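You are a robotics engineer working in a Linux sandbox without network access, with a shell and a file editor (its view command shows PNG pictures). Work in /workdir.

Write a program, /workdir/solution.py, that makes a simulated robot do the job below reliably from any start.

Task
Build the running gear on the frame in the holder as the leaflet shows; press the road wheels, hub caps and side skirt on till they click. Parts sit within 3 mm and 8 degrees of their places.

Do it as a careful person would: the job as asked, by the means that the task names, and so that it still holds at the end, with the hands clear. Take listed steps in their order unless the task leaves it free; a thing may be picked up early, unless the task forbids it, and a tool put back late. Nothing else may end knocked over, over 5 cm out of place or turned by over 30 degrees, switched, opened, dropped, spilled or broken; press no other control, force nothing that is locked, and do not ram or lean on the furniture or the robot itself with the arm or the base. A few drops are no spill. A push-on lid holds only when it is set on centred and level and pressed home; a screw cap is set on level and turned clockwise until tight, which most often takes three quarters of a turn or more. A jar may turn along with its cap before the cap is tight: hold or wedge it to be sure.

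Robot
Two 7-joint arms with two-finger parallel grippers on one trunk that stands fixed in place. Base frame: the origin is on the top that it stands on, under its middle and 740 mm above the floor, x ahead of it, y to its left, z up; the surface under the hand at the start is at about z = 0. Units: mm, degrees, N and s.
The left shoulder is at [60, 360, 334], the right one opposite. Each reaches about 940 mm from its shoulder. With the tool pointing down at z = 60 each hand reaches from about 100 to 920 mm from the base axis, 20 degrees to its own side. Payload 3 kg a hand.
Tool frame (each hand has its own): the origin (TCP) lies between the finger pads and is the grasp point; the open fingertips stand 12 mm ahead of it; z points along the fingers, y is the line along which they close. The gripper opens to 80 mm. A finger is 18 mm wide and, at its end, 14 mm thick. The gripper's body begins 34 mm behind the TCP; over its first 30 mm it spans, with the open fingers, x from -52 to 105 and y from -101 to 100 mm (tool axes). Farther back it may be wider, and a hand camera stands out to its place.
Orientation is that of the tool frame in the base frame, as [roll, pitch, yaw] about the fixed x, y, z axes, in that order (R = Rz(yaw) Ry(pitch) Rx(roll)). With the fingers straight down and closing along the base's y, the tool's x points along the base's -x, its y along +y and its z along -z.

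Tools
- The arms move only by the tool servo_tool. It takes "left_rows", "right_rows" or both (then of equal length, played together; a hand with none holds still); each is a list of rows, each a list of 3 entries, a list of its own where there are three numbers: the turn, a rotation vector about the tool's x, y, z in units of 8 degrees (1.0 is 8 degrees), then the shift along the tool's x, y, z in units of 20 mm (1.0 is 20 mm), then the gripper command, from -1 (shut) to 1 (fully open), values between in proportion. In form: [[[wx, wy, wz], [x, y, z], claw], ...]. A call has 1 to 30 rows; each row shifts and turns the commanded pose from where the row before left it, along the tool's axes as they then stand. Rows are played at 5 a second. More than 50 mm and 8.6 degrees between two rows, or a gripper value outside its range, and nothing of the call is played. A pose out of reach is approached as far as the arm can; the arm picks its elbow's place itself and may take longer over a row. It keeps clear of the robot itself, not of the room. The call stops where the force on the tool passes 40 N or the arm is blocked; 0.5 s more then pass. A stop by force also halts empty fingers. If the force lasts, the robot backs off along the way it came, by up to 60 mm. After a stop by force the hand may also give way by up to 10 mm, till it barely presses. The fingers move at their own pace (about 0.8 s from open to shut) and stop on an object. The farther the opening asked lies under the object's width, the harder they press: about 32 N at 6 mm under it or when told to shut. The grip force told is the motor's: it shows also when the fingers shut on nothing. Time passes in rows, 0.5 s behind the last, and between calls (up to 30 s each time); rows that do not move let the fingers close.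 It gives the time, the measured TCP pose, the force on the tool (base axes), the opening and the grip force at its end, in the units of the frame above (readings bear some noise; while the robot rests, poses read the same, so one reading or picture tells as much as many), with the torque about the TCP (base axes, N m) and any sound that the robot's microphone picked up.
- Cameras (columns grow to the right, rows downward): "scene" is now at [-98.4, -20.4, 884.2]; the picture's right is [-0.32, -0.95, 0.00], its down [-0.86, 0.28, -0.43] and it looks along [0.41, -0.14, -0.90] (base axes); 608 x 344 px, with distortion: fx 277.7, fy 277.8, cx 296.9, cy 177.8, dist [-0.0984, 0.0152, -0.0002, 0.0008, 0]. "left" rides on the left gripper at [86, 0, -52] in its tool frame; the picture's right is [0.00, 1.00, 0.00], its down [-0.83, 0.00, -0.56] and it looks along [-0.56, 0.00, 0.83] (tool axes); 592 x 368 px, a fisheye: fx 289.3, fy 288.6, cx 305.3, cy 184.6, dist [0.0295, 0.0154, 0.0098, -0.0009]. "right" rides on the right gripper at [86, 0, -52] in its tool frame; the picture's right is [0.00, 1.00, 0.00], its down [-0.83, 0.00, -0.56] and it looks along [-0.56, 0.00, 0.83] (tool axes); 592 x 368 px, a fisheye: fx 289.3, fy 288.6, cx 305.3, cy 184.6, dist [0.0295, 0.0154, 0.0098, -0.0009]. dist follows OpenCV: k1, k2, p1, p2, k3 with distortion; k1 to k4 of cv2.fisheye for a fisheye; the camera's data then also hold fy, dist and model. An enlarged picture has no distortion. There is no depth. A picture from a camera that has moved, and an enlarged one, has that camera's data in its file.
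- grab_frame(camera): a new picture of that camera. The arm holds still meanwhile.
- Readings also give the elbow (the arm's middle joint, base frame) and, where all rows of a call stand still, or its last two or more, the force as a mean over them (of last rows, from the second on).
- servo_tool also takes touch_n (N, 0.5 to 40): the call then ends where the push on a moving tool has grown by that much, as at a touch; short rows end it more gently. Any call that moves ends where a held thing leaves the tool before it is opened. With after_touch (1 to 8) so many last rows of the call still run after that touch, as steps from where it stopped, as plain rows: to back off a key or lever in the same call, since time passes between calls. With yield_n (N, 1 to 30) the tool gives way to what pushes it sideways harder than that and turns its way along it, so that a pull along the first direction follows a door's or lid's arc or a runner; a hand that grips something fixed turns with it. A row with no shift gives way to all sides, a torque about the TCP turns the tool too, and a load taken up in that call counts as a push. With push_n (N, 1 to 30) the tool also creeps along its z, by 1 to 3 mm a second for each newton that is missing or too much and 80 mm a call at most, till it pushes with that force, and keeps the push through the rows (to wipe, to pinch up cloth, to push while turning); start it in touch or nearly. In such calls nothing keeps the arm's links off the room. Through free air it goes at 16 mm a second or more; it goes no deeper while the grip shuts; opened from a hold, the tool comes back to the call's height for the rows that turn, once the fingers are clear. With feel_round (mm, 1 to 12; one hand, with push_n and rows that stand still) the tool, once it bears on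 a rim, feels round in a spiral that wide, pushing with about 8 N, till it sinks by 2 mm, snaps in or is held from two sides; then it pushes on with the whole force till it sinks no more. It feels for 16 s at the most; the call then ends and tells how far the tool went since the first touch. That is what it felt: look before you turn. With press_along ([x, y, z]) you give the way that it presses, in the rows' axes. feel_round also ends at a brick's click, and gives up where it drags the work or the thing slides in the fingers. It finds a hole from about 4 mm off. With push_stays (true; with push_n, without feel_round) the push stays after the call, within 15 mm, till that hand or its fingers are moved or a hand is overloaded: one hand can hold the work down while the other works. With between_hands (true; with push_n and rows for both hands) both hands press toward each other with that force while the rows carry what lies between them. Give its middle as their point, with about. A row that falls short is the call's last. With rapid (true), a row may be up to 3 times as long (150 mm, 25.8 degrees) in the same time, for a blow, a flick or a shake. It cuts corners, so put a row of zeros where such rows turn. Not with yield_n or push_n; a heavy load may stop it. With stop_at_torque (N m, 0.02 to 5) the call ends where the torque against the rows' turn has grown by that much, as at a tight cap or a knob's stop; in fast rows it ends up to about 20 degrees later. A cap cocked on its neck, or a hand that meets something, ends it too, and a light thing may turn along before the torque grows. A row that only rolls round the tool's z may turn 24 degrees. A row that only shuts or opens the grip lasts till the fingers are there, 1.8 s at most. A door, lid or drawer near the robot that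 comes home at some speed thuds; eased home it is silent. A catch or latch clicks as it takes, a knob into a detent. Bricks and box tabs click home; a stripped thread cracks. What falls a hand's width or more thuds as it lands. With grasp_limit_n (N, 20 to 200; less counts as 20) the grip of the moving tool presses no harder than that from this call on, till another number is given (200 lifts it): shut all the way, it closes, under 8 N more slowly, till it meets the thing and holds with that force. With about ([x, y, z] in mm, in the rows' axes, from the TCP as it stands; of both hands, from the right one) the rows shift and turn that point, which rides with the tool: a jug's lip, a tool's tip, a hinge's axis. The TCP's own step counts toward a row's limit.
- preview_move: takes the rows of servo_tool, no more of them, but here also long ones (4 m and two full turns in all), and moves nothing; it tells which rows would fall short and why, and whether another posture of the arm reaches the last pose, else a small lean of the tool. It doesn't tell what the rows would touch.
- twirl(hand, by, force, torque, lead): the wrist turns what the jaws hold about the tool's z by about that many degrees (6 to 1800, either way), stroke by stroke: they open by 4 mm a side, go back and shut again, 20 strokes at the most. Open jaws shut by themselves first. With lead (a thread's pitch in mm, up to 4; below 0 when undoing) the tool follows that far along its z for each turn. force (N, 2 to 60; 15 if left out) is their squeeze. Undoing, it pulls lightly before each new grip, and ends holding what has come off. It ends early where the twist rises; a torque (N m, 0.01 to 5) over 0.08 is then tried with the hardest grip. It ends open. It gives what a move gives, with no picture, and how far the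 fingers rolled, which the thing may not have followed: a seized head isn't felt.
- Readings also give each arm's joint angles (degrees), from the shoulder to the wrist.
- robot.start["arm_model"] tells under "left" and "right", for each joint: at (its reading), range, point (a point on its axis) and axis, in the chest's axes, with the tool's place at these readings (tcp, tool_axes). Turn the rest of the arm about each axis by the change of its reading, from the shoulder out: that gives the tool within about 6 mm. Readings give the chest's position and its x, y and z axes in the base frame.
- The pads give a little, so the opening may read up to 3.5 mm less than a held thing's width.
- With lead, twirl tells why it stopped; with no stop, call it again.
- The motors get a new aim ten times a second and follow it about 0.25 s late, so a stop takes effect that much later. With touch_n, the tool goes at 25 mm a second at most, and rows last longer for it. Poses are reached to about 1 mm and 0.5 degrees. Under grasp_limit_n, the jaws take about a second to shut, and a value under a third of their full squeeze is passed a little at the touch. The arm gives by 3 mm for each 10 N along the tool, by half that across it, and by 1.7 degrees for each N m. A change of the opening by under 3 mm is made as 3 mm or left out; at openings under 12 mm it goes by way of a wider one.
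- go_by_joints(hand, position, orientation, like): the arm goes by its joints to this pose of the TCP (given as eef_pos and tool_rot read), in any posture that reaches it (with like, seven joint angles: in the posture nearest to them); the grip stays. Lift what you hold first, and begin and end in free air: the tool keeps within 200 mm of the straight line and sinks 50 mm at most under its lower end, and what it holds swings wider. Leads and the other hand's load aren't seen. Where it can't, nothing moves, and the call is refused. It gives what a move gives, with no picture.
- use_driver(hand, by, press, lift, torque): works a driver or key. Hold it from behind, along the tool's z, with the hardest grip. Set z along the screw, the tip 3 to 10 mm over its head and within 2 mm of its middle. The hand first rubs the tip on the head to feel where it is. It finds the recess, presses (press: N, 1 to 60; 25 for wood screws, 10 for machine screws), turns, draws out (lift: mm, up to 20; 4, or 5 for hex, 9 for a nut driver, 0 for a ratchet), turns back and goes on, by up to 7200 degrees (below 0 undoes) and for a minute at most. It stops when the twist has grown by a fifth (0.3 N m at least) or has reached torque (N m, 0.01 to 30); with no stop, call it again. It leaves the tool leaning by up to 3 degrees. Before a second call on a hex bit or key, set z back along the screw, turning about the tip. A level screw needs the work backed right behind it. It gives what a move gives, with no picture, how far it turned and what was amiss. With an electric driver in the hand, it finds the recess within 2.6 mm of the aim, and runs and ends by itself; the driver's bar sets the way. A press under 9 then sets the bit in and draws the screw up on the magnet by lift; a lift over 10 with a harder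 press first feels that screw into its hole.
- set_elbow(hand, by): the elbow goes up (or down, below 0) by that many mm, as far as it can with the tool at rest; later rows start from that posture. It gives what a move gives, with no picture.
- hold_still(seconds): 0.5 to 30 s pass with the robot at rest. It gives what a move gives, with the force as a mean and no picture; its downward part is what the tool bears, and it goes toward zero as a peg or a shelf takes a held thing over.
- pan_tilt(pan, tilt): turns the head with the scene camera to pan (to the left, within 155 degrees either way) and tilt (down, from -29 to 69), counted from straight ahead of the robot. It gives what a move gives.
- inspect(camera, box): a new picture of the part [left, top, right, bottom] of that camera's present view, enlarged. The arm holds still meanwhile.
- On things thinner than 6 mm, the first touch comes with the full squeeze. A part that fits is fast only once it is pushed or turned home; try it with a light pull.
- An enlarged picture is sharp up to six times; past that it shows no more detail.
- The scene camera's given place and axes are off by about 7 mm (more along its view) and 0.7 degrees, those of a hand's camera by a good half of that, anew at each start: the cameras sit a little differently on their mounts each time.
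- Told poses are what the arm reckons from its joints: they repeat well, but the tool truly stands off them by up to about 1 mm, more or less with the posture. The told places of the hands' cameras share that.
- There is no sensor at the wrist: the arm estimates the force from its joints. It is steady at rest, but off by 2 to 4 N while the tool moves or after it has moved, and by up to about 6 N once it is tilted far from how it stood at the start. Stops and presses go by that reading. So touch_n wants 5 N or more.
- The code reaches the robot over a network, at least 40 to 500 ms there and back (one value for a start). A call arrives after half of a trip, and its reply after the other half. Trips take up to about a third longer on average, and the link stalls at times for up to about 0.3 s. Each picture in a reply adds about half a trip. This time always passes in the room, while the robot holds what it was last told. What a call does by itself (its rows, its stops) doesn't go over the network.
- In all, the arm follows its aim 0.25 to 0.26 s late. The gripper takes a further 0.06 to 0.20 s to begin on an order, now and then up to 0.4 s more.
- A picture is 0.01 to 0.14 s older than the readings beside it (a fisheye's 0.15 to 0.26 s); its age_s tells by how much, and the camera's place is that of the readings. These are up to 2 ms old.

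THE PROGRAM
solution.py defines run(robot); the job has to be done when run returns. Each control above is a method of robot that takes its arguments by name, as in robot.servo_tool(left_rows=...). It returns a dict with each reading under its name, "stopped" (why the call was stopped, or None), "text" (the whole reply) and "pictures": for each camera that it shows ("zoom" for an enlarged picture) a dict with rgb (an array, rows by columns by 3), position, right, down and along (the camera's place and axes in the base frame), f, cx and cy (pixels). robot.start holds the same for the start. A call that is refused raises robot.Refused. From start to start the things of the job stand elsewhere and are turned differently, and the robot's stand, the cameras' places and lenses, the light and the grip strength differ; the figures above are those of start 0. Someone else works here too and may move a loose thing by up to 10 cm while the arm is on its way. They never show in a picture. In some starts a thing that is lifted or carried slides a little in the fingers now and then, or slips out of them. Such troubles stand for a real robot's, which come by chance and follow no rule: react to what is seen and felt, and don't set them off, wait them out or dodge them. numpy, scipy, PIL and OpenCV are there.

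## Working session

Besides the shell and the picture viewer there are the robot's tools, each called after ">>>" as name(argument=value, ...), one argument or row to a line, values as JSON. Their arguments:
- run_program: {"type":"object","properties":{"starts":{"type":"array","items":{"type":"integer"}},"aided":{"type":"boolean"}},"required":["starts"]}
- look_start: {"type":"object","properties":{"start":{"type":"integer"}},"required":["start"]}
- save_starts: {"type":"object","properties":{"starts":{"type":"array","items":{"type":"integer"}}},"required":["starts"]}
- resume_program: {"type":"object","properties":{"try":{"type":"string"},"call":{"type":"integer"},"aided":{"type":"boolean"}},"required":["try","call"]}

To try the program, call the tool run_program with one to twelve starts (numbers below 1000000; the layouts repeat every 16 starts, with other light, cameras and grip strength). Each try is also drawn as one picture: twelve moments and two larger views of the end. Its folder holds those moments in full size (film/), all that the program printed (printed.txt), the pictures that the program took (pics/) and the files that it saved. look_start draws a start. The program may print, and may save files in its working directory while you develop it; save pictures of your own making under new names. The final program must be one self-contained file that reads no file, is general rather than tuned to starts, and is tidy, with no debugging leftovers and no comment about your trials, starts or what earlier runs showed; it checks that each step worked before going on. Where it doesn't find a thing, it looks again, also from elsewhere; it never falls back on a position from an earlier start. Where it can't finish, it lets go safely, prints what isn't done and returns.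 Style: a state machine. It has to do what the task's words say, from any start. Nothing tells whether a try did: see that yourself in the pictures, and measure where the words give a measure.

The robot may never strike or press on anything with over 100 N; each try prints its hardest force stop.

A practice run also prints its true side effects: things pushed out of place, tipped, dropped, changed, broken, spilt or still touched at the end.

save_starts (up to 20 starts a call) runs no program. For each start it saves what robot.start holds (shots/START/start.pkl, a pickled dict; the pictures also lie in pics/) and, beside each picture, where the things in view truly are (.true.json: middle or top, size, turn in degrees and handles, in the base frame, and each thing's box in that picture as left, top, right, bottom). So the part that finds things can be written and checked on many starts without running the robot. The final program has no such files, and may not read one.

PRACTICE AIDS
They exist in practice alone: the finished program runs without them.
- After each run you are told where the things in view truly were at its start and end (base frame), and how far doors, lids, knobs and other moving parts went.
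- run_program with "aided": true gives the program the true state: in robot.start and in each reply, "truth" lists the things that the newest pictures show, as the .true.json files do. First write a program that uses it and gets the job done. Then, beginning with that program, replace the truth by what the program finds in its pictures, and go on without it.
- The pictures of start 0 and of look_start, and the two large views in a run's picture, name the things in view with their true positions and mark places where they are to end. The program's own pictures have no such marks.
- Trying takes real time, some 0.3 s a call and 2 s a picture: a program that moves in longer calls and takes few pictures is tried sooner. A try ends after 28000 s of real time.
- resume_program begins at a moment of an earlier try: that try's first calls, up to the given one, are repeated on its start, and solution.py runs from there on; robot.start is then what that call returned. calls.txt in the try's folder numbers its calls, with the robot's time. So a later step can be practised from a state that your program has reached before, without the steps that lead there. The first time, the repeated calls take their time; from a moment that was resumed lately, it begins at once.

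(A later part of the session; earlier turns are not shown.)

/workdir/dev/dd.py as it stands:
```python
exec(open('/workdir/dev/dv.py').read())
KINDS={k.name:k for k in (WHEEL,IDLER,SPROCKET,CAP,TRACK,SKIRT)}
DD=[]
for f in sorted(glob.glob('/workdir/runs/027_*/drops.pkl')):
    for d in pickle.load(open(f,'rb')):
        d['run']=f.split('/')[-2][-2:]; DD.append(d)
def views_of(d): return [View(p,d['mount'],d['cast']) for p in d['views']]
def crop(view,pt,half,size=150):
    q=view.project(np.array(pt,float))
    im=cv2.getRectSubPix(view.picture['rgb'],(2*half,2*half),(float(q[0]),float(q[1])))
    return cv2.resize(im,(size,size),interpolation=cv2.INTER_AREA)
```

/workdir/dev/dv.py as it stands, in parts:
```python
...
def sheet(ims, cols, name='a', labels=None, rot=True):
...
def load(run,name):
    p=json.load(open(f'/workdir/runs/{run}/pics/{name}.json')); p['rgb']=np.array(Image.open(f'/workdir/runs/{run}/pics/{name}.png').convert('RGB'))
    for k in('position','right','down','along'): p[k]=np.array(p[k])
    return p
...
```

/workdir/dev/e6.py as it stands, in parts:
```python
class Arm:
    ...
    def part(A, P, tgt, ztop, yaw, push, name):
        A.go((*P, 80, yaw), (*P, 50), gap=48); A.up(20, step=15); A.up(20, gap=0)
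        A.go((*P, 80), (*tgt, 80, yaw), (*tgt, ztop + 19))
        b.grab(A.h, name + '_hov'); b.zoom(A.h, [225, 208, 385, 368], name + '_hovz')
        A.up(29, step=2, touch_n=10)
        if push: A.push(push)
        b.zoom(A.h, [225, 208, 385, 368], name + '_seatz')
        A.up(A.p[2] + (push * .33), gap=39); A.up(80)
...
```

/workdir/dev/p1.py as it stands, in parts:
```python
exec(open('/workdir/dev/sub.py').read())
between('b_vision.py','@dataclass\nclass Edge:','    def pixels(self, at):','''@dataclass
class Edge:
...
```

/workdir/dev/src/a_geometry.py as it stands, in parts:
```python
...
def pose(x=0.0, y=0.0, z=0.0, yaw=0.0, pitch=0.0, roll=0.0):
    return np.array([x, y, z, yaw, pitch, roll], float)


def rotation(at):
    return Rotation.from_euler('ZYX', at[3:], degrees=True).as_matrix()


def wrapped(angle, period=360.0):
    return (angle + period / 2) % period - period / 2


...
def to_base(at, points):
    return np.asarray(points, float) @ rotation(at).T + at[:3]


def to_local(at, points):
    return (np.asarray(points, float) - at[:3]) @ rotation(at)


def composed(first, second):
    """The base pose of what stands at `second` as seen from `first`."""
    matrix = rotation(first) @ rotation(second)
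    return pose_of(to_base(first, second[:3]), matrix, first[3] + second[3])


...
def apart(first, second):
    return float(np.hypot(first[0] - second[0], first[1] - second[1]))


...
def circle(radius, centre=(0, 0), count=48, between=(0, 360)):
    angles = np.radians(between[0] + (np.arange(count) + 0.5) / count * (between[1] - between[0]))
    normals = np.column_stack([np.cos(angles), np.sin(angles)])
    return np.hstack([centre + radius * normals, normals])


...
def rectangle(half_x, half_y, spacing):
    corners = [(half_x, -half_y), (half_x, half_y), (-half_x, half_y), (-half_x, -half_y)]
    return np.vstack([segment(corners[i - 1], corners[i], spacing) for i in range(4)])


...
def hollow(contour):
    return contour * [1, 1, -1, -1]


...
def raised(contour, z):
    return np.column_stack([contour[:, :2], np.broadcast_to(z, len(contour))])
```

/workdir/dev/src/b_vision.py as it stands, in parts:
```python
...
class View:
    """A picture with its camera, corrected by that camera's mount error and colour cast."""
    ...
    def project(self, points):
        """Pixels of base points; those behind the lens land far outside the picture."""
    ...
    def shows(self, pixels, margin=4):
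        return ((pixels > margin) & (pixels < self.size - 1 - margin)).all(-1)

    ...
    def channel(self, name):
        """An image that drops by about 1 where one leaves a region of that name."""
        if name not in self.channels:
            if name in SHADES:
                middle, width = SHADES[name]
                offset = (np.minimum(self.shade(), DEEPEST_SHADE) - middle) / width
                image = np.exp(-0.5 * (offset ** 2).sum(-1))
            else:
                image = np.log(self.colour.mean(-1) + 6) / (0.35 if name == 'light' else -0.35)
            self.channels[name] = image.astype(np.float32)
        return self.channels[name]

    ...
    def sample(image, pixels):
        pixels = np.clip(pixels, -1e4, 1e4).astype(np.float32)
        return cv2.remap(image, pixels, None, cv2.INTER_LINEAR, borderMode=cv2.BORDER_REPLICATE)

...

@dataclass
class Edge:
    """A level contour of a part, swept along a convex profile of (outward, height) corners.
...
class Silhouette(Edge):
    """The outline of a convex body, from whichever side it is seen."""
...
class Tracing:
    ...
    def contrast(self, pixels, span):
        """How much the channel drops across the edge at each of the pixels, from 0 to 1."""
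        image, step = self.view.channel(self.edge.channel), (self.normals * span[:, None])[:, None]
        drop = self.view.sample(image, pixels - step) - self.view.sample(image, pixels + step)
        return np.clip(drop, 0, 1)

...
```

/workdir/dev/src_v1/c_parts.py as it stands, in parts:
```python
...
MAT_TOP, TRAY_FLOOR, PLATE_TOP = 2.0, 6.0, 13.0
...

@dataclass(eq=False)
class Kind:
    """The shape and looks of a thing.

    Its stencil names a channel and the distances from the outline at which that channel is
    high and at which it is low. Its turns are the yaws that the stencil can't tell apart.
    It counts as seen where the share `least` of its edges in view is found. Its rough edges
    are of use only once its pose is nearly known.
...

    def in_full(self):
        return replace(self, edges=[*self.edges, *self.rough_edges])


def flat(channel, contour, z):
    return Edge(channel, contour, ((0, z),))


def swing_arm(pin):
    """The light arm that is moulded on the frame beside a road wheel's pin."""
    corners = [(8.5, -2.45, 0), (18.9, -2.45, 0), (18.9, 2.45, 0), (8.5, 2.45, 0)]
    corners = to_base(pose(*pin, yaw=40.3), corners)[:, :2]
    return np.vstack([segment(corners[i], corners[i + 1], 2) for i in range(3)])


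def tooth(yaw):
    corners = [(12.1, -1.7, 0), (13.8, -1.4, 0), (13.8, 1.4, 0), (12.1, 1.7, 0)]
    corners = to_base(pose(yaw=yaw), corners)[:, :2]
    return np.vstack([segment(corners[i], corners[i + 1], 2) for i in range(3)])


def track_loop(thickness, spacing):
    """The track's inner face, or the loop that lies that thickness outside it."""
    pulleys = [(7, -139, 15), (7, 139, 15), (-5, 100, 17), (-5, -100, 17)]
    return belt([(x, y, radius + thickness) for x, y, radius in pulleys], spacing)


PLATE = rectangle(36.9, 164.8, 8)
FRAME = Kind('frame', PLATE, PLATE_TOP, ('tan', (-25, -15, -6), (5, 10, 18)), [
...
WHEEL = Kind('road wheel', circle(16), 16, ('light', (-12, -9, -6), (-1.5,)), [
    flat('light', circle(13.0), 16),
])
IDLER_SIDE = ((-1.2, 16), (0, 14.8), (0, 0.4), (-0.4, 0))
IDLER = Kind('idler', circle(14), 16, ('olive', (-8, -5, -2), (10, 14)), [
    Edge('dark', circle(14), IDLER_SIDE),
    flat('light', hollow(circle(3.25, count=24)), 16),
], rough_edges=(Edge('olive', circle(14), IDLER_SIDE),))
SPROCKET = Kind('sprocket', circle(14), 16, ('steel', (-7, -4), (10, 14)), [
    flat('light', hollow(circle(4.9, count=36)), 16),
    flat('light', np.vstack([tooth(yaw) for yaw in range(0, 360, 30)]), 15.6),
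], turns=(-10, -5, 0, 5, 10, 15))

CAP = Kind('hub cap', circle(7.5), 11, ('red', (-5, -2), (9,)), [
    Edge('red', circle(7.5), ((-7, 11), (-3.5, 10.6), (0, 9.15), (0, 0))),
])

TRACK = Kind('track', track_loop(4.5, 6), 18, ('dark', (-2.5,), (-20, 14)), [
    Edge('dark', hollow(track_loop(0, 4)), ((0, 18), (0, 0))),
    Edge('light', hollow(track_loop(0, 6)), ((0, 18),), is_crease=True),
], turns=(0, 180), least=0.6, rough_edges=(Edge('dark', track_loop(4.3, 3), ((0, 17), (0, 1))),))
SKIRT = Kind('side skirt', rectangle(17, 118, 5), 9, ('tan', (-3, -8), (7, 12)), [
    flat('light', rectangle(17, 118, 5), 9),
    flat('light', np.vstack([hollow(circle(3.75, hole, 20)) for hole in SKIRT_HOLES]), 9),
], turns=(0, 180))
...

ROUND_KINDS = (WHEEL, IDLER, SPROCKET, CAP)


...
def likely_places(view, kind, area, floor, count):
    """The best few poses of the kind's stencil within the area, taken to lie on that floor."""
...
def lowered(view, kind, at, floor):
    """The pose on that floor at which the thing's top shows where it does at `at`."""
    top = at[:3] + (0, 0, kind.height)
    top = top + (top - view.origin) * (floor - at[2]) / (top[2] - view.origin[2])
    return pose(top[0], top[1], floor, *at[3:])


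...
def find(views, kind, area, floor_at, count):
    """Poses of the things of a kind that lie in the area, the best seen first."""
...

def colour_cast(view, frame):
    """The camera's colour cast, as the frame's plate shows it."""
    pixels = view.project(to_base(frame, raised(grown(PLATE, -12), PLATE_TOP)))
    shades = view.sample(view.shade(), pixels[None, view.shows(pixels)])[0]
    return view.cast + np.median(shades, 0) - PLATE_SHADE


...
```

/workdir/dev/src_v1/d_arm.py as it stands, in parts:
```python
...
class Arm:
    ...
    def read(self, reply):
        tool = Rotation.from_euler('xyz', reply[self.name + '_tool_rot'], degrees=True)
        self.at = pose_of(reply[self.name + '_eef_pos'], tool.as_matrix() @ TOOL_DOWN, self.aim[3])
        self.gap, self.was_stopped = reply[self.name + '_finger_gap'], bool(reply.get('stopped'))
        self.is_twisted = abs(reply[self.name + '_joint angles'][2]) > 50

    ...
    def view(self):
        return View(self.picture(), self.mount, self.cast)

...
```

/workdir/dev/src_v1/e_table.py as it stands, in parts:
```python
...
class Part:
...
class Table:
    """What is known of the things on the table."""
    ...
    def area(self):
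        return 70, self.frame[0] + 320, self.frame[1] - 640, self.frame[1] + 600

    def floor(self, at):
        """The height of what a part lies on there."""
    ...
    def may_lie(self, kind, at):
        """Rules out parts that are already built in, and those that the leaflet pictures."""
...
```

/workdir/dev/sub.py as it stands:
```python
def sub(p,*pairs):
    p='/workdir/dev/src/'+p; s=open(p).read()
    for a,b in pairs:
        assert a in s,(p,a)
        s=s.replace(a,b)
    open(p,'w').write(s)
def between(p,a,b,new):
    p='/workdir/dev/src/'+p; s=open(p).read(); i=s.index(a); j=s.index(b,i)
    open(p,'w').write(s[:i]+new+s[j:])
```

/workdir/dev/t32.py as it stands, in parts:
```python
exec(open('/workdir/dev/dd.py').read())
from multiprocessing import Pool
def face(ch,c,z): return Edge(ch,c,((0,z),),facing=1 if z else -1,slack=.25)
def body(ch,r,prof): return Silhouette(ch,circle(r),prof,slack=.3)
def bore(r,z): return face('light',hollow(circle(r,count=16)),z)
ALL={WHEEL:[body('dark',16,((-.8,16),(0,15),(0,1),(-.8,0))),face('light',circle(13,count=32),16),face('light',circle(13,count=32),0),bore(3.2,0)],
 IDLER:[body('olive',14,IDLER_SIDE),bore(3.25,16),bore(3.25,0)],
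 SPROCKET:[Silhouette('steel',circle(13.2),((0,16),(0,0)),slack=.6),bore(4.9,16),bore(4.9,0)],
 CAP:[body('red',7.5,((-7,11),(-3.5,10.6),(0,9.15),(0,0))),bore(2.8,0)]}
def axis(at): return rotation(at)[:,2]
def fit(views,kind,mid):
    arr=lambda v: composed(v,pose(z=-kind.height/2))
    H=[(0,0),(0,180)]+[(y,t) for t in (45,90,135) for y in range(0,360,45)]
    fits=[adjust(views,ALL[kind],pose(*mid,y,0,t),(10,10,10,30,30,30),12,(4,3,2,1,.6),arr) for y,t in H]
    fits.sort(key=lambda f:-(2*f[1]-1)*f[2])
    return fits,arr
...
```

```bash
cd /workdir; cat > dev/p2.py <<'E'
exec(open('/workdir/dev/sub.py').read())
sub('b_vision.py',('''        """An image that drops by about 1 where one leaves a region of that name."""''','''        """An image that drops by about 1 where one leaves a region of that name.

        The one named 'any' has three layers, and changes by about 1 at any clear edge.
        """'''),
('''            else:
                image = np.log(self.colour.mean(-1) + 6) / (0.35''','''            elif name == 'any':
                image = np.log(self.colour + 6) / 0.5
            else:
                image = np.log(self.colour.mean(-1) + 6) / (0.35'''),
('''        return np.clip(drop, 0, 1)''','''        return np.clip(np.linalg.norm(drop, axis=-1) if image.ndim == 3 else drop, 0, 1)'''))
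E
python3 dev/p2.py
cat > dev/t33.py <<'E'
exec(open('/workdir/dev/t32.py').read().split("if __name__")[0])
ALL[IDLER]=[body('any',14,IDLER_SIDE),bore(3.25,16),bore(3.25,0)]
ALL[SPROCKET]=[Silhouette('any',circle(13.3),((0,16),(0,0)),slack=.45),face('any',hollow(circle(4.9,count=32)),16),face('any',hollow(circle(4.9,count=32)),0)]
ALL[WHEEL][-1]=face('any',hollow(circle(3.2,count=16)),0)
ALL[CAP][-1]=face('any',hollow(circle(2.8,count=16)),0)
def relief(V,kind,at):
    out=[]
    for v in V:
        eye=to_local(at,v.origin); z=kind.height*(eye[2]>0)
        if abs(eye[2])<.35*np.linalg.norm(eye): continue
        R=np.arange(0,kind.width/2-1,.5)
        pts=np.stack([raised(circle(r,count=36),z) for r in R])
        g=v.sample(v.channel('light'),v.project(to_base(at,pts)))
        out.append((eye[2]>0,np.median(np.abs(g[2:]-g[:-2]),1)))
    return out
def two(i):
    d=DD[i]; kind=KINDS[d['kind']]; V=views_of(d)
    if i in (55,56): return None
    fits,arr=fit(V,kind,np.r_[d['guess'],18]); v,s,n=fits[0]
    other=next((f for f in fits if axis(f[0])@axis(v)<.9),None)
    tilt=np.degrees(np.arccos(axis(v)[2]))
    txt=f"{i:2d} {kind.name:10s} true {d['truth']['tilt']:3d} got {tilt:3.0f} err {v[:3]-d['truth']['centre']} sup {s:.2f} sc {(2*s-1)*n:.2f}"+(f" | next {(2*other[1]-1)*other[2]:.2f} ang {np.degrees(np.arccos(axis(other[0])@axis(v))):.0f}" if other else '')
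    return txt,i,arr(v),relief(V,kind,arr(v))
if __name__=='__main__':
    cv2.setNumThreads(0)
    R=[r for r in Pool(2).map(two,range(len(DD))) if r]
    pickle.dump(R,open('/workdir/dev/fits33.pkl','wb'))
    for r in sorted(R,key=lambda t:t[0][3:13]):
        if DD[r[1]]['kind'] in('idler','sprocket') or 60<DD[r[1]]['truth']['tilt']<130: print(r[0])
    for r in R:
        if DD[r[1]]['kind']=='idler': print(r[1],DD[r[1]]['truth']['tilt'],(np.mean([x[1] for x in r[3]],0)*100).round().astype(int)[8:])
E
OMP_NUM_THREADS=1 python3 dev/t33.py
```

```text
29 hub cap    true  90 got  90 err [-1.1  -0.42  0.7 ] sup 0.96 sc 0.77 | next 0.53 ang 177
34 hub cap    true  90 got  90 err [ 0.13 -1.51  0.71] sup 0.83 sc 0.60 | next 0.48 ang 179
42 hub cap    true  90 got  89 err [ 0.39 -0.47  0.37] sup 0.96 sc 0.69 | next 0.59 ang 178
59 hub cap    true  82 got  80 err [-0.15  0.39  0.09] sup 0.71 sc 0.35 | next 0.20 ang 170
 5 idler      true 180 got 176 err [ 0.25 -0.3  -0.01] sup 0.91 sc 0.65 | next 0.54 ang 179
11 idler      true 164 got 165 err [-0.04  0.43 -0.16] sup 0.93 sc 0.69 | next 0.66 ang 179
19 idler      true 180 got 178 err [ 0.65 -0.37 -0.62] sup 0.93 sc 0.68 | next 0.57 ang 178
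27 idler      true 180 got 178 err [-1.29  0.13 -0.34] sup 0.99 sc 0.79 | next 0.75 ang 178
33 idler      true   0 got   5 err [-0.5   0.11 -0.59] sup 0.85 sc 0.56 | next 0.53 ang 176
41 idler      true 180 got 178 err [ 0.27 -0.66 -0.29] sup 1.00 sc 0.80 | next 0.76 ang 177
48 idler      true  23 got  23 err [ 0.31 -0.08  0.58] sup 0.97 sc 0.76 | next 0.75 ang 180
58 idler      true  90 got  91 err [0.21 1.28 0.02] sup 0.90 sc 0.59 | next 0.47 ang 180
 2 road wheel true  90 got  91 err [0.22 1.28 0.03] sup 0.95 sc 0.48 | next 0.46 ang 180
 3 road wheel true 124 got 125 err [0.6  1.06 0.58] sup 0.90 sc 0.40 | next 0.26 ang 178
 8 road wheel true  90 got  90 err [-1.68 -0.99  0.07] sup 0.93 sc 0.50 | next 0.43 ang 180
15 road wheel true  90 got  91 err [-1.69  0.28 -0.41] sup 0.85 sc 0.44 | next 0.38 ang 179
23 road wheel true  90 got  90 err [-0.59 -0.28 -0.07] sup 0.95 sc 0.49 | next 0.42 ang 180
31 road wheel true  90 got  90 err [ 0.27 -0.4   0.02] sup 0.94 sc 0.56 | next 0.50 ang 180
38 road wheel true  90 got  90 err [-1.08  0.82  0.27] sup 0.85 sc 0.44 | next 0.35 ang 180
46 road wheel true  90 got  90 err [-1.44  0.28 -0.48] sup 0.89 sc 0.49 | next 0.46 ang 180
53 road wheel true  90 got  90 err [-0.    1.54 -0.27] sup 0.95 sc 0.68 | next 0.58 ang 180
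 4 sprocket   true  90 got  89 err [0.3  0.92 0.3 ] sup 0.88 sc 0.47 | next 0.45 ang 180
10 sprocket   true   0 got   1 err [-1.22 -0.73  0.31] sup 0.71 sc 0.30 | next 0.29 ang 179
18 sprocket   true  18 got 161 err [-1.92 -0.3   0.87] sup 0.81 sc 0.44 | next 0.41 ang 170
26 sprocket   true 180 got   8 err [-1.44  0.99 -0.89] sup 0.77 sc 0.39 | next 0.32 ang 180
32 sprocket   true 180 got   2 err [-0.65  0.59 -1.03] sup 0.78 sc 0.40 | next 0.36 ang 179
40 sprocket   true   0 got   2 err [-0.91  0.56  0.29] sup 0.83 sc 0.47 | next 0.45 ang 180
47 sprocket   true 180 got   3 err [-1.26  0.22 -1.87] sup 0.78 sc 0.40 | next 0.40 ang 180
57 sprocket   true   0 got   2 err [ 1.7   0.83 -0.29] sup 0.79 sc 0.41 | next 0.36 ang 179
5 180 [30  5  3  3  3  3  3  3  3  3  3  3  3  3  3  3]
11 164 [30  3  2  3  3  2  2  3  2  2  3  2  3  2  2  2]
19 180 [28  2  2  1  1  2  2  2  2  1  2  1  2  2  2  2]
27 180 [44  3  2  2  2  2  2  2  2  2  3  2  3  2  3  2]
33 0 [ 4  4  3  3 16 64 25 39 13  6  7 18 73 31 53 56]
41 180 [42  3  3  3  3  2  3  3  2  3  3  2  2  3  2  2]
48 23 [  5   4   4   4  39  60  22  49  12   7  10  32  76  31 106  26]
58 90 [15  5  4  3  4  3  4  4  3  3  3  3  3  3  4  4]
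```

```bash
cd /workdir; cat > dev/t34.py <<'E'
exec(open('/workdir/dev/dd.py').read())
class A: 
    def __init__(s,y): s.base=np.array([60,y])
LUMP={WHEEL:replace(WHEEL,stencil=('dark',(-14,-10,-6),(8,12)))}
def table_of(d):
    t=Table(d['frame'],[A(360),A(-360)]); t.trays=d['trays']; t.leaflet=d['leaflet']
    t.loose=[Part(KINDS[k],at) for k,at in d['loose']]
    for s in t.seats: s.is_filled=s.name in d['filled']
    return t
if __name__=='__main__':
  for i,d in enumerate(DD):
    if i in (55,56): continue
    kind=KINDS[d['kind']]; t=table_of(d); c=np.array(d['truth']['centre'])
    V=[View(p,*d['head']) for p in d['heads']]
    up=[at for at in find(V,kind,t.area(),t.floor,8) if apart(at,c)<12]
    if up and (d['truth']['tilt']<5 or d['truth']['tilt']>175): continue
    txt=f"{i:2d} {kind.name:10s} tilt {d['truth']['tilt']:3d} at {(c-t.frame[:3]).round()} upright {len(up)}"
    known=[p.at for p in t.loose if p.kind.is_round]+[composed(t.frame,s.place) for s in t.seats if s.is_filled]+d['others']
    for K in [kind]+([LUMP[kind]] if kind in LUMP else []):
        for v in V:
            if v.shows(v.project(c)):
                C=[lowered(v,K,p,t.floor(p)) for p in likely_places(v,K,t.area(),MAT_TOP,30)]
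                C=[p for p in C if t.may_lie(kind,p) and all(apart(p,q)>14 for q in known)]
                r=next((k for k,p in enumerate(C) if apart(p,c)<16),None)
                txt+=f" | {K.stencil[0]} rank {r}/{len(C)}"+(f" d {apart(C[r],c):.0f}" if r is not None else '')
    print(txt)
E
OMP_NUM_THREADS=1 python3 dev/t34.py
```

```text
 2 road wheel tilt  90 at [  -6. -337.   22.] upright 0 | light rank None/21 | light rank None/21 | dark rank 6/28 d 11 | dark rank 3/24 d 11
 3 road wheel tilt 124 at [ 25. -68.  30.] upright 0 | light rank 8/23 d 5 | light rank 0/22 d 5 | light rank 0/22 d 5 | dark rank None/25 | dark rank 4/27 d 14 | dark rank 0/22 d 14
 4 sprocket   tilt  90 at [  46. -257.   20.] upright 0 | steel rank 3/25 d 2 | steel rank 2/22 d 2
 5 idler      tilt 180 at [-35. 107.  22.] upright 0 | olive rank 0/7 d 3 | olive rank 0/13 d 2
 8 road wheel tilt  90 at [ 17. -27.  30.] upright 0 | light rank None/23 | light rank None/15 | light rank None/21 | dark rank 10/24 d 6 | dark rank 14/22 d 6 | dark rank 11/23 d 6
11 idler      tilt 164 at [ 63. 167.  13.] upright 0 | olive rank 0/10 d 3 | olive rank 0/10 d 3
14 road wheel tilt  37 at [ 81. 250.  18.] upright 0 | light rank 0/24 d 3 | light rank 0/22 d 4 | dark rank 23/26 d 16 | dark rank None/29
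15 road wheel tilt  90 at [115. -64.  18.] upright 0 | light rank None/23 | light rank None/22 | light rank None/22 | dark rank 1/27 d 16 | dark rank 6/29 d 16 | dark rank 5/25 d 16
18 sprocket   tilt  18 at [  16. -181.   17.] upright 0 | steel rank 8/26 d 8 | steel rank 2/23 d 8
19 idler      tilt 180 at [ 16. 105.  22.] upright 0 | olive rank 0/6 d 5 | olive rank 0/7 d 5
23 road wheel tilt  90 at [  9. -38.  30.] upright 0 | light rank None/21 | light rank None/21 | light rank None/23 | dark rank 2/27 d 12 | dark rank 2/26 d 12 | dark rank 0/24 d 12
29 hub cap    tilt  90 at [115. -58.   9.] upright 1 | red rank 0/7 d 2 | red rank 0/26 d 2 | red rank 0/12 d 2
31 road wheel tilt  90 at [ 10. -81.  30.] upright 0 | light rank None/20 | light rank None/18 | dark rank 9/26 d 7 | dark rank 6/23 d 7
33 idler      tilt   0 at [-25. 225.  10.] upright 0 | olive rank 0/6 d 5 | olive rank 0/14 d 5
34 hub cap    tilt  90 at [-25. 204.   9.] upright 0 | red rank 0/4 d 3 | red rank 0/3 d 3
36 road wheel tilt 138 at [  -8. -110.   29.] upright 0 | light rank 0/18 d 8 | light rank 0/14 d 8 | dark rank 4/25 d 11 | dark rank 2/23 d 10
38 road wheel tilt  90 at [-106.  -20.   17.] upright 0 | light rank None/19 | light rank None/18 | light rank None/14 | dark rank None/26 | dark rank None/23 | dark rank None/22
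42 hub cap    tilt  90 at [-101.  303.   13.] upright 0 | red rank 0/1 d 2 | red rank 0/4 d 2
46 road wheel tilt  90 at [ -22. -148.   30.] upright 0 | light rank None/20 | light rank None/21 | dark rank 24/26 d 14 | dark rank 1/24 d 15
48 idler      tilt  23 at [  7. 177.  18.] upright 0 | olive rank 0/5 d 1 | olive rank 0/6 d 1
49 hub cap    tilt   6 at [ 11. 129.  20.] upright 1 | red rank 0/1 d 3 | red rank 0/4 d 3
51 road wheel tilt 166 at [62. 43. 13.] upright 0 | light rank 0/24 d 4 | light rank 0/20 d 4 | light rank 0/23 d 4 | dark rank None/27 | dark rank None/28 | dark rank None/25
52 road wheel tilt 170 at [ 21. 200.  12.] upright 1 | light rank 0/24 d 3 | light rank 0/20 d 3 | dark rank 3/27 d 15 | dark rank None/28
53 road wheel tilt  90 at [ 23. 135.  30.] upright 0 | light rank None/24 | light rank None/20 | dark rank 4/27 d 15 | dark rank 8/28 d 15
58 idler      tilt  90 at [-25. 141.  28.] upright 0 | olive rank 0/5 d 2 | olive rank 0/10 d 2
59 hub cap    tilt  82 at [  5. 185.  14.] upright 1 | red rank 0/13 d 5 | red rank 0/25 d 4
```

```bash
cd /workdir; cat > dev/t35.py <<'E'
exec(open('/workdir/dev/t34.py').read().split("if __name__")[0])
class Change(View):
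    def __init__(s,now,before):
        s.__dict__.update(now.__dict__); s.now,s.before=now,before
    def channel(s,name): return s.now.channel(name)-s.before.channel(name)
def refs(d):
    run='027_start'+d['run']; L=[os.path.basename(f)[:-4] for f in sorted(glob.glob(f'/workdir/runs/{run}/pics/*_zoom.png'))][1:4]
    return [View(load(run,n),*d['head']) for n in L]
if __name__=='__main__':
  ims=[]
  for i,d in enumerate(DD):
    if i in (55,56): continue
    kind=KINDS[d['kind']]; t=table_of(d); c=np.array(d['truth']['centre'])
    if kind not in (WHEEL,SPROCKET): continue
    V=[Change(View(p,*d['head']),r) for p,r in zip(d['heads'],refs(d))]
    if i==38: sheet([np.clip(128+60*v.channel('dark'),0,255).astype(np.uint8) for v in V[:2]],2,rot=False)
    txt=f"{i:2d} {kind.name:10s} tilt {d['truth']['tilt']:3d} at {(c-t.frame[:3]).round()}"
    known=[p.at for p in t.loose if p.kind.is_round]+[composed(t.frame,s.place) for s in t.seats if s.is_filled]+d['others']
    for K in [LUMP.get(kind,kind)]:
        for v in V:
            if v.shows(v.project(c)):
                C=[lowered(v,K,p,t.floor(p)) for p in likely_places(v,K,t.area(),MAT_TOP,30)]
                C=[p for p in C if t.may_lie(kind,p) and all(apart(p,q)>22 for q in known)]
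                r=next((k for k,p in enumerate(C) if apart(p,c)<22),None)
                txt+=f" | rank {r}/{len(C)}"+(f" d {(C[r][:2]-c[:2]).round()}" if r is not None else '')
    print(txt)
E
OMP_NUM_THREADS=1 python3 dev/t35.py
```

```text
 0 road wheel tilt 180 at [29. 13. 22.] | rank 0/10 d [-18.  -2.] | rank 0/11 d [-18.  -1.] | rank 0/4 d [-18.  -1.]
 1 road wheel tilt   3 at [ 3. 83. 22.] | rank 0/20 d [-17.  -6.] | rank 0/19 d [-17.  -6.]
 2 road wheel tilt  90 at [  -6. -337.   22.] | rank 0/25 d [-12.   4.] | rank 0/8 d [-12.   4.]
 3 road wheel tilt 124 at [ 25. -68.  30.] | rank 0/20 d [-19.   5.] | rank 0/24 d [-13.  -7.] | rank 0/25 d [-13.  -6.]
 4 sprocket   tilt  90 at [  46. -257.   20.] | rank 0/5 d [ 2. -1.] | rank 0/3 d [ 2. -1.]
 8 road wheel tilt  90 at [ 17. -27.  30.] | rank 0/17 d [ 1. -6.] | rank 0/25 d [-0. -6.] | rank 0/16 d [-0. -6.]
 9 road wheel tilt   0 at [-85.  -9.  10.] | rank 0/19 d [-20.   0.] | rank 0/24 d [-20.   0.] | rank 0/24 d [-20.   0.]
10 sprocket   tilt   0 at [ 121. -501.    8.] | rank 0/6 d [-2.  0.]
14 road wheel tilt  37 at [ 81. 250.  18.] | rank 0/25 d [-18.  -6.] | rank 0/24 d [-13.  10.]
15 road wheel tilt  90 at [115. -64.  18.] | rank 0/23 d [-14.   2.] | rank 0/23 d [-14.   0.] | rank 0/10 d [-16.   0.]
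16 road wheel tilt   0 at [  78. -125.   10.] | rank 0/22 d [-20.   6.] | rank 0/18 d [-20.   1.]
17 road wheel tilt   0 at [ -54. -246.   10.] | rank 0/21 d [-18.  11.] | rank 0/22 d [-18.  10.]
18 sprocket   tilt  18 at [  16. -181.   17.] | rank 0/7 d [ 1. -6.] | rank 0/5 d [ 2. -6.]
22 road wheel tilt   0 at [-107.  117.   10.] | rank 0/17 d [-18.  -4.] | rank 0/26 d [-20.  -1.]
23 road wheel tilt  90 at [  9. -38.  30.] | rank 0/15 d [-13.   3.] | rank 0/25 d [-13.   3.] | rank 0/21 d [-10.   2.]
24 road wheel tilt 180 at [-246.  163.    8.] | rank 0/24 d [-16. -10.] | rank 0/24 d [-16. -10.]
25 road wheel tilt   0 at [-85. 176.  10.] | rank 0/21 d [-18.  -8.] | rank 0/23 d [-18.  -9.]
26 sprocket   tilt 180 at [ 102. -347.   14.] | rank 0/5 d [-1. -0.] | rank 0/3 d [-1. -0.]
30 road wheel tilt   0 at [-96. -64.  10.] | rank 0/23 d [-19.   6.] | rank 0/13 d [-20.   2.]
31 road wheel tilt  90 at [ 10. -81.  30.] | rank 0/22 d [ -7. -10.] | rank 0/17 d [ -8. -10.]
32 sprocket   tilt 180 at [  15. -384.   14.] | rank 0/5 d [-2.  1.] | rank 0/6 d [-2.  1.]
36 road wheel tilt 138 at [  -8. -110.   29.] | rank 0/18 d [-14.  -2.] | rank 0/11 d [-14.  -2.]
37 road wheel tilt 180 at [-44. 230.  10.] | rank 0/20 d [-18.  -6.] | rank 0/26 d [-18.  -7.]
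38 road wheel tilt  90 at [-106.  -20.   17.] | rank 0/21 d [-6. -2.] | rank 0/23 d [-6. -0.] | rank 0/23 d [-6. -0.]
39 road wheel tilt   0 at [-101.   11.   10.] | rank 0/22 d [-17.   9.] | rank 0/23 d [-16. -10.] | rank 1/20 d [-16.  11.]
40 sprocket   tilt   0 at [-110. -132.   10.] | rank 0/4 d [-0.  1.] | rank 0/4 d [-2.  1.]
44 road wheel tilt 180 at [ 41. 202.  10.] | rank 0/22 d [-16. -11.] | rank 0/14 d [-18.  -8.]
45 road wheel tilt   0 at [ 94. 150.  10.] | rank 8/25 d [ -0. -20.] | rank None/19
46 road wheel tilt  90 at [ -22. -148.   30.] | rank 0/22 d [-13.   2.] | rank 0/22 d [-13.   4.]
47 sprocket   tilt 180 at [  69. -428.   14.] | rank 0/2 d [-2.  2.] | rank 0/1 d [-2.  2.]
51 road wheel tilt 166 at [62. 43. 13.] | rank 0/4 d [-16.  -5.] | rank 0/11 d [-16.  -3.] | rank 0/10 d [-16.  -3.]
52 road wheel tilt 170 at [ 21. 200.  12.] | rank 0/13 d [-17.  -6.] | rank 0/20 d [-17.  -7.]
53 road wheel tilt  90 at [ 23. 135.  30.] | rank 0/18 d [-6. -1.] | rank 0/25 d [-6. -1.]
54 road wheel tilt 180 at [ 19. -47.  22.] | rank 0/23 d [-18.  -5.] | rank 0/24 d [-20.  -2.] | rank 0/14 d [-18.  -2.]
57 sprocket   tilt   0 at [  24. -115.   22.] | rank 0/1 d [-7.  1.] | rank 0/1 d [-7.  1.]
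```

View /workdir/pics/a.png

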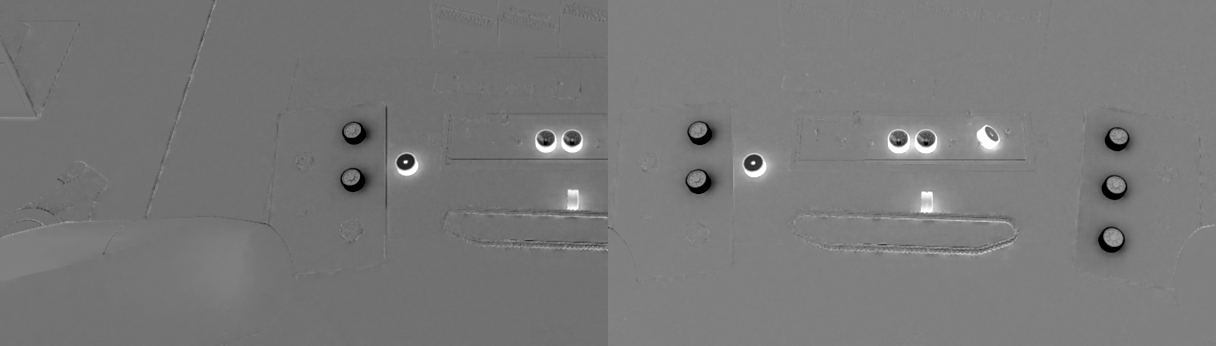

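```bash
cd /workdir; ls runs/023_start32/pics | grep png | tail -32 | tr '\n' ' '; cat > dev/t36.py <<'E'
exec(open('/workdir/dev/dv.py').read())
run='023_start32'
L=[os.path.basename(f)[:-4] for f in sorted(glob.glob(f'/workdir/runs/{run}/pics/*.png'))]
L=[n for n in L if 'zoom' not in n and 'scene' not in n][-30:]
sheet([cv2.resize(load(run,n)['rgb'],(296,184),interpolation=cv2.INTER_AREA) for n in L[:16]],4,labels=L[:16])
E
python3 dev/t36.py
```

```text
381_right.png 384_zoom.png 385_zoom.png 386_zoom.png 388_left.png 390_left.png 394_left.png 397_left.png 399_left.png 401_left.png 405_right.png 407_right.png 409_right.png 412_right.png 414_right.png 417_zoom.png 418_zoom.png 419_zoom.png 421_left.png 423_left.png 428_left.png 430_left.png 432_left.png 434_left.png 438_right.png 441_right.png 443_right.png 445_right.png 447_right.png 450_zoom.png 451_zoom.png 452_zoom.png 
```

View /workdir/pics/a.png

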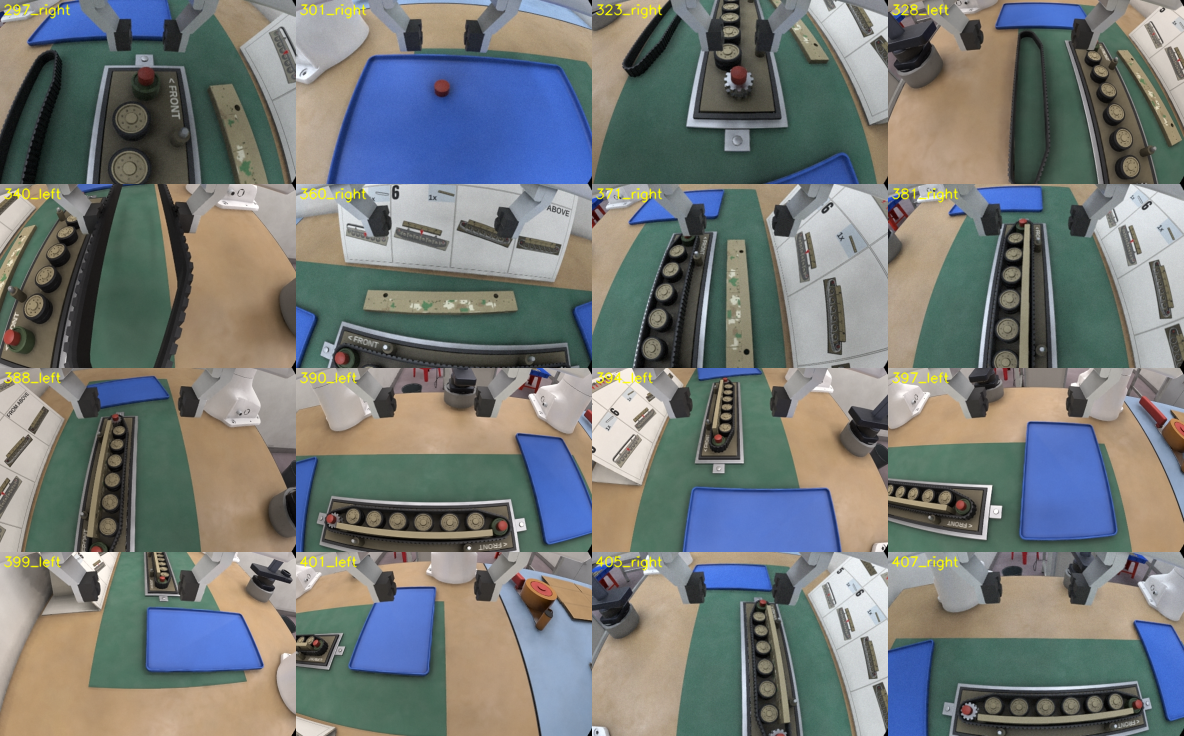

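```bash
cd /workdir; cat > dev/p3.py <<'E'
exec(open('/workdir/dev/sub.py').read())
sub('b_vision.py',('''@dataclass
class Edge:''','''class Change:
    """What a fixed camera's views show now and didn't show at first, but for some known balls."""

    def __init__(self, views, first_views, balls):
        self.pairs, self.balls, self.origin = list(zip(views, first_views)), balls, views[0].origin

    def plan(self, name, area, z, step):
        total, count = 0, 0
        for now, first in self.pairs:
            image, shown, places = now.plan(name, area, z, step)
            total, count = total + shown * (image - first.plan(name, area, z, step)[0]), count + shown
        for middle, radius in self.balls:
            total[np.linalg.norm(places - along_ray(self, middle, z)[:2], axis=-1) < radius] = 0
        return (total / np.maximum(count, 1)).astype(np.float32), count > 0, places


def along_ray(view, point, z):
    """The point at the height z that the view shows in the same place."""
    return point + (point - view.origin) * (z - point[2]) / (point[2] - view.origin[2])


@dataclass
class Edge:'''))
sub('c_parts.py',
('''    def in_full(self):
        return replace(self, edges=[*self.edges, *self.rough_edges])


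def flat(channel, contour, z):
    return Edge(channel, contour, ((0, z),))
''','''    def in_full(self):
        return replace(self, edges=[*self.edges, *self.rough_edges])

    def rise(self, tilt):
        """How far the thing stands above and below its middle when it is tilted."""
        return np.abs([np.sin(np.radians(tilt)), np.cos(np.radians(tilt))]) @ (self.width, self.height) / 2


@dataclass(eq=False)
class Part:
    """A loose part. One that has fallen is turned from its pose by the tilt, about y at its middle."""
    kind: Kind
    at: np.ndarray
    tilt: float = 0.0
    is_examined: bool = False

    def top(self):
        return self.at[2] + self.kind.height / 2 + self.kind.rise(self.tilt)


def flat(channel, contour, z):
    return Edge(channel, contour, ((0, z),))


def faces(channel, contour, *heights, slack=0.25):
    """A contour on a part's top, on its underside, or on both."""
    return [Edge(channel, contour, ((0, z),), facing=1 if z else -1, slack=slack) for z in heights]
'''),
('''CAP = Kind('hub cap', circle(7.5), 11, ('red', (-5, -2), (9,)), [
    Edge('red', circle(7.5), ((-7, 11), (-3.5, 10.6), (0, 9.15), (0, 0))),
])''','''CAP_SIDE = ((-7, 11), (-3.5, 10.6), (0, 9.15), (0, 0))
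CAP = Kind('hub cap', circle(7.5), 11, ('red', (-5, -2), (9,)), [Edge('red', circle(7.5), CAP_SIDE)])'''),
('''ROUND_KINDS = (WHEEL, IDLER, SPROCKET, CAP)
''','''# How the parts look when they may lie any way up. The last edges tell their two faces apart.
FALLEN = {
    WHEEL: replace(WHEEL, stencil=('dark', (-14, -10, -6), (8, 12)), edges=[
        Silhouette('dark', circle(16), ((-0.8, 16), (0, 15), (0, 1), (-0.8, 0)), slack=0.3),
        *faces('light', circle(13, count=32), 16, 0), *faces('any', circle(3.2, count=16), 0)]),
    IDLER: replace(IDLER, edges=[
        Silhouette('any', circle(14), IDLER_SIDE, slack=0.3),
        *faces('any', circle(3.25, count=16), 16, 0), *faces('any', circle(10.7, count=16), 16)]),
    SPROCKET: replace(SPROCKET, edges=[
        Silhouette('any', circle(13.3), ((0, 16), (0, 0)), slack=0.45),
        *faces('any', circle(4.9, count=32), 16, 0), *faces('any', circle(11.3, count=16), 16)]),
    CAP: replace(CAP, edges=[
        Silhouette('red', circle(7.5), CAP_SIDE, slack=0.3), *faces('any', circle(2.8, count=16), 0)]),
    TRACK: replace(TRACK, edges=[replace(edge, slack=0.4) for edge in TRACK.in_full().edges]),
    SKIRT: replace(SKIRT, stencil=('tan', (-6, -12), (7, 12)), edges=[
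        Silhouette('any', SKIRT.outline, ((0, 9), (0, 0)), slack=0.3),
        *faces('light', SKIRT.edges[1].contour, 9, 0), *faces('any', rectangle(4, 60, 8), 9, slack=2)]),
}
'''),
('''    top = at[:3] + (0, 0, kind.height)
    top = top + (top - view.origin) * (floor - at[2]) / (top[2] - view.origin[2])
    return pose(top[0], top[1], floor, *at[3:])''','''    x, y, _ = along_ray(view, at[:3] + (0, 0, kind.height), floor + kind.height)
    return pose(x, y, floor, *at[3:])'''),
('''def colour_cast(view, frame):''','''def find_fallen(views, kind, place):
    """The part that views from several sides show near the place, whichever way up, or None."""
    def arrange(values):
        middle = pose(z=kind.height / 2)
        return composed(composed(values * (1, 1, 1, 1, 0, 1), middle + pose(pitch=values[4])), -middle)

    turns, spread = ((0, 45, 90, 135), 0) if kind.is_round else ((0, 180), 10)
    tilts = (-10, 10) if kind is TRACK else range(-170, 180, 45)
    fits = [adjust(views, FALLEN[kind].edges, place + pose(z=5, yaw=turn, pitch=tilt),
                   (20, 20, 15, 30, 30, spread), 25, (6, 4, 3, 2, 1, 0.6), arrange)
            for turn, tilt in product(turns, tilts)]
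    values, support, in_view = max(fits, key=lambda fit: (fit[1] - 0.4) * fit[2])
    if support < 0.55 or in_view < 0.25:
        return None
    tilt = wrapped(values[4])
    return Part(kind, values * (1, 1, 1, 1, 0, 1), tilt if abs(tilt) > 8 else 0.0, is_examined=True)


def colour_cast(view, frame):'''))
sub('e_table.py',('''@dataclass(eq=False)
class Part:
    kind: Kind
    at: np.ndarray


''',''))
E
python3 dev/p3.py
cat > dev/t37.py <<'E'
exec(open('/workdir/dev/t35.py').read().split("if __name__")[0].replace('class Change(View)','class Change0(View)'))
from multiprocessing import Pool
_adj=adjust; LAST=[]
def adjust(*a):
    r=_adj(*a); LAST.append(r); return r
def axis(v): return rotation(pose(0,0,0,v[3],v[4]))[:,2]
def one(i):
    d=DD[i]; kind=KINDS[d['kind']]; V=views_of(d); t=table_of(d); c=np.array(d['truth']['centre'])
    if i in (55,56): return None
    known=[p.at for p in t.loose if p.kind is kind]+[composed(t.frame,s.place) for s in t.seats if s.is_filled and s.kind is kind]
    balls=[(at[:3]+(0,0,z),kind.width/2+5) for at in known for z in (0,kind.height)]+[(np.array(o)+(0,0,z),21) for o in d['others'] for z in (-8,8)]
    ch=Change([View(p,*d['head']) for p in d['heads']],refs(d),balls)
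    C=[lowered(ch,kind,p,t.floor(p)) for p in likely_places(ch,FALLEN[kind],t.area(),MAT_TOP,4)]
    r=next((k for k,p in enumerate(C) if apart(p,c)<25),None)
    place=C[r] if r is not None else pose(*d['guess'],t.floor(pose(*d['guess'])))
    LAST.clear(); t0=time.time(); p=find_fallen(V,kind,place); F=sorted(LAST,key=lambda f:-(f[1]-.4)*f[2]); v,s,n=F[0]
    o=next((f for f in F if axis(f[0])@axis(v)<.9),F[0]); good=sum(axis(f[0])@axis(v)>.97 and apart(f[0],v)<2 for f in F)
    return f"{i:2d} {kind.name:10s} rank {r} d {apart(place,c):2.0f} true {d['truth']['tilt']:3d} got {abs(wrapped(v[4])):3.0f} err {(v[:3]+(0,0,kind.height/2)-c).round()} sup {s:.2f} n {n:.2f} margin {(s-.4)*n-(o[1]-.4)*o[2]:.2f} hits {good} {time.time()-t0:.0f}s"
if __name__=='__main__':
    cv2.setNumThreads(0)
    sel=[i for i,d in enumerate(DD) if len(sys.argv)<2 or d['kind'].split()[-1] in sys.argv[1:]]
    print('\n'.join(sorted((r for r in Pool(2).map(one,sel) if r),key=lambda t:t[3:13])))
E
OMP_NUM_THREADS=1 python3 dev/t37.py
```

```text
Traceback (most recent call last):
  File "/workdir/dev/t37.py", line 1, in <module>
    exec(open('/workdir/dev/t35.py').read().split("if __name__")[0].replace('class Change(View)','class Change0(View)'))
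    ~~~~^^^^^^^^^^^^^^^^^^^^^^^^^^^^^^^^^^^^^^^^^^^^^^^^^^^^^^^^^^^^^^^^^^^^^^^^^^^^^^^^^^^^^^^^^^^^^^^^^^^^^^^^^^^^^^^^
  File "<string>", line 1
    exec(open('/workdir/dev/t34.py').read().split("
                                                  ^
SyntaxError: unterminated string literal (detected at line 1)
```

```bash
cd /workdir; ls dev dev/src runs | head -150; wc -l dev/src/*.py; cat dev/mk.sh
```

```text
dev:
ba.pkl
ba.py
cal.pkl
col.py
dbg.py
dd.py
drops.py
dv.py
e1.py
e2.py
e20.py
e21.py
e3.py
e30.py
e31.py
e4.py
e5.py
e6.py
e7.py
e8.py
fake.py
fits33.pkl
lg.sh
lib0.py
m2.py
meas.py
mk.sh
mont.py
p1.py
p2.py
p3.py
poses5.pkl
res.py
sc.pkl
sm.sh
src
src_v1
stat.py
sub.py
t1.py
t10.py
t11.py
t12.py
t13.py
t14.py
t15.py
t16.py
t17.py
t18.py
t19.py
t2.py
t20.py
t21.py
t22.py
t23.py
t24.py
t3.py
t30.py
t31.py
t32.py
t33.py
t34.py
t35.py
t36.py
t37.py
t4.py
t5.py
t6.py
t7.py
t8.py
t9.py
tri.py

dev/src:
a_geometry.py
b_vision.py
c_parts.py
d_arm.py
e_table.py
f_job.py

runs:
002_start1
003_start4
004_start4
005_start4
006_start4
007_start4
008_start5
009_start1
009_start17
010_start32
010_start34
010_start35
010_start36
010_start38
010_start39
010_start40
010_start42
010_start44
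010_start45
010_start46
010_start47
011_start32
012_start34
012_start35
012_start36
012_start38
012_start39
012_start40
012_start42
012_start45
012_start46
013_start36
014_start36
015_start44
016_start36
017_start35
017_start36
017_start38
017_start39
018_start38
019_start33
019_start34
019_start35
019_start36
019_start38
019_start39
019_start40
019_start42
020_start34
021_start32
021_start34
021_start36
021_start37
021_start40
021_start41
021_start42
021_start43
022_start42
023_start32
023_start35
023_start37
023_start42
023_start44
023_start45
023_start46
023_start47
024_start33
  112 dev/src/a_geometry.py
  250 dev/src/b_vision.py
  247 dev/src/c_parts.py
  151 dev/src/d_arm.py
  349 dev/src/e_table.py
  468 dev/src/f_job.py
 1577 total
cd /workdir; cat dev/src/[a-f]_*.py "$@" > solution.py; python3 -m pyflakes solution.py 2>/dev/null; python3 -c "import ast;ast.parse(open('solution.py').read())"
```

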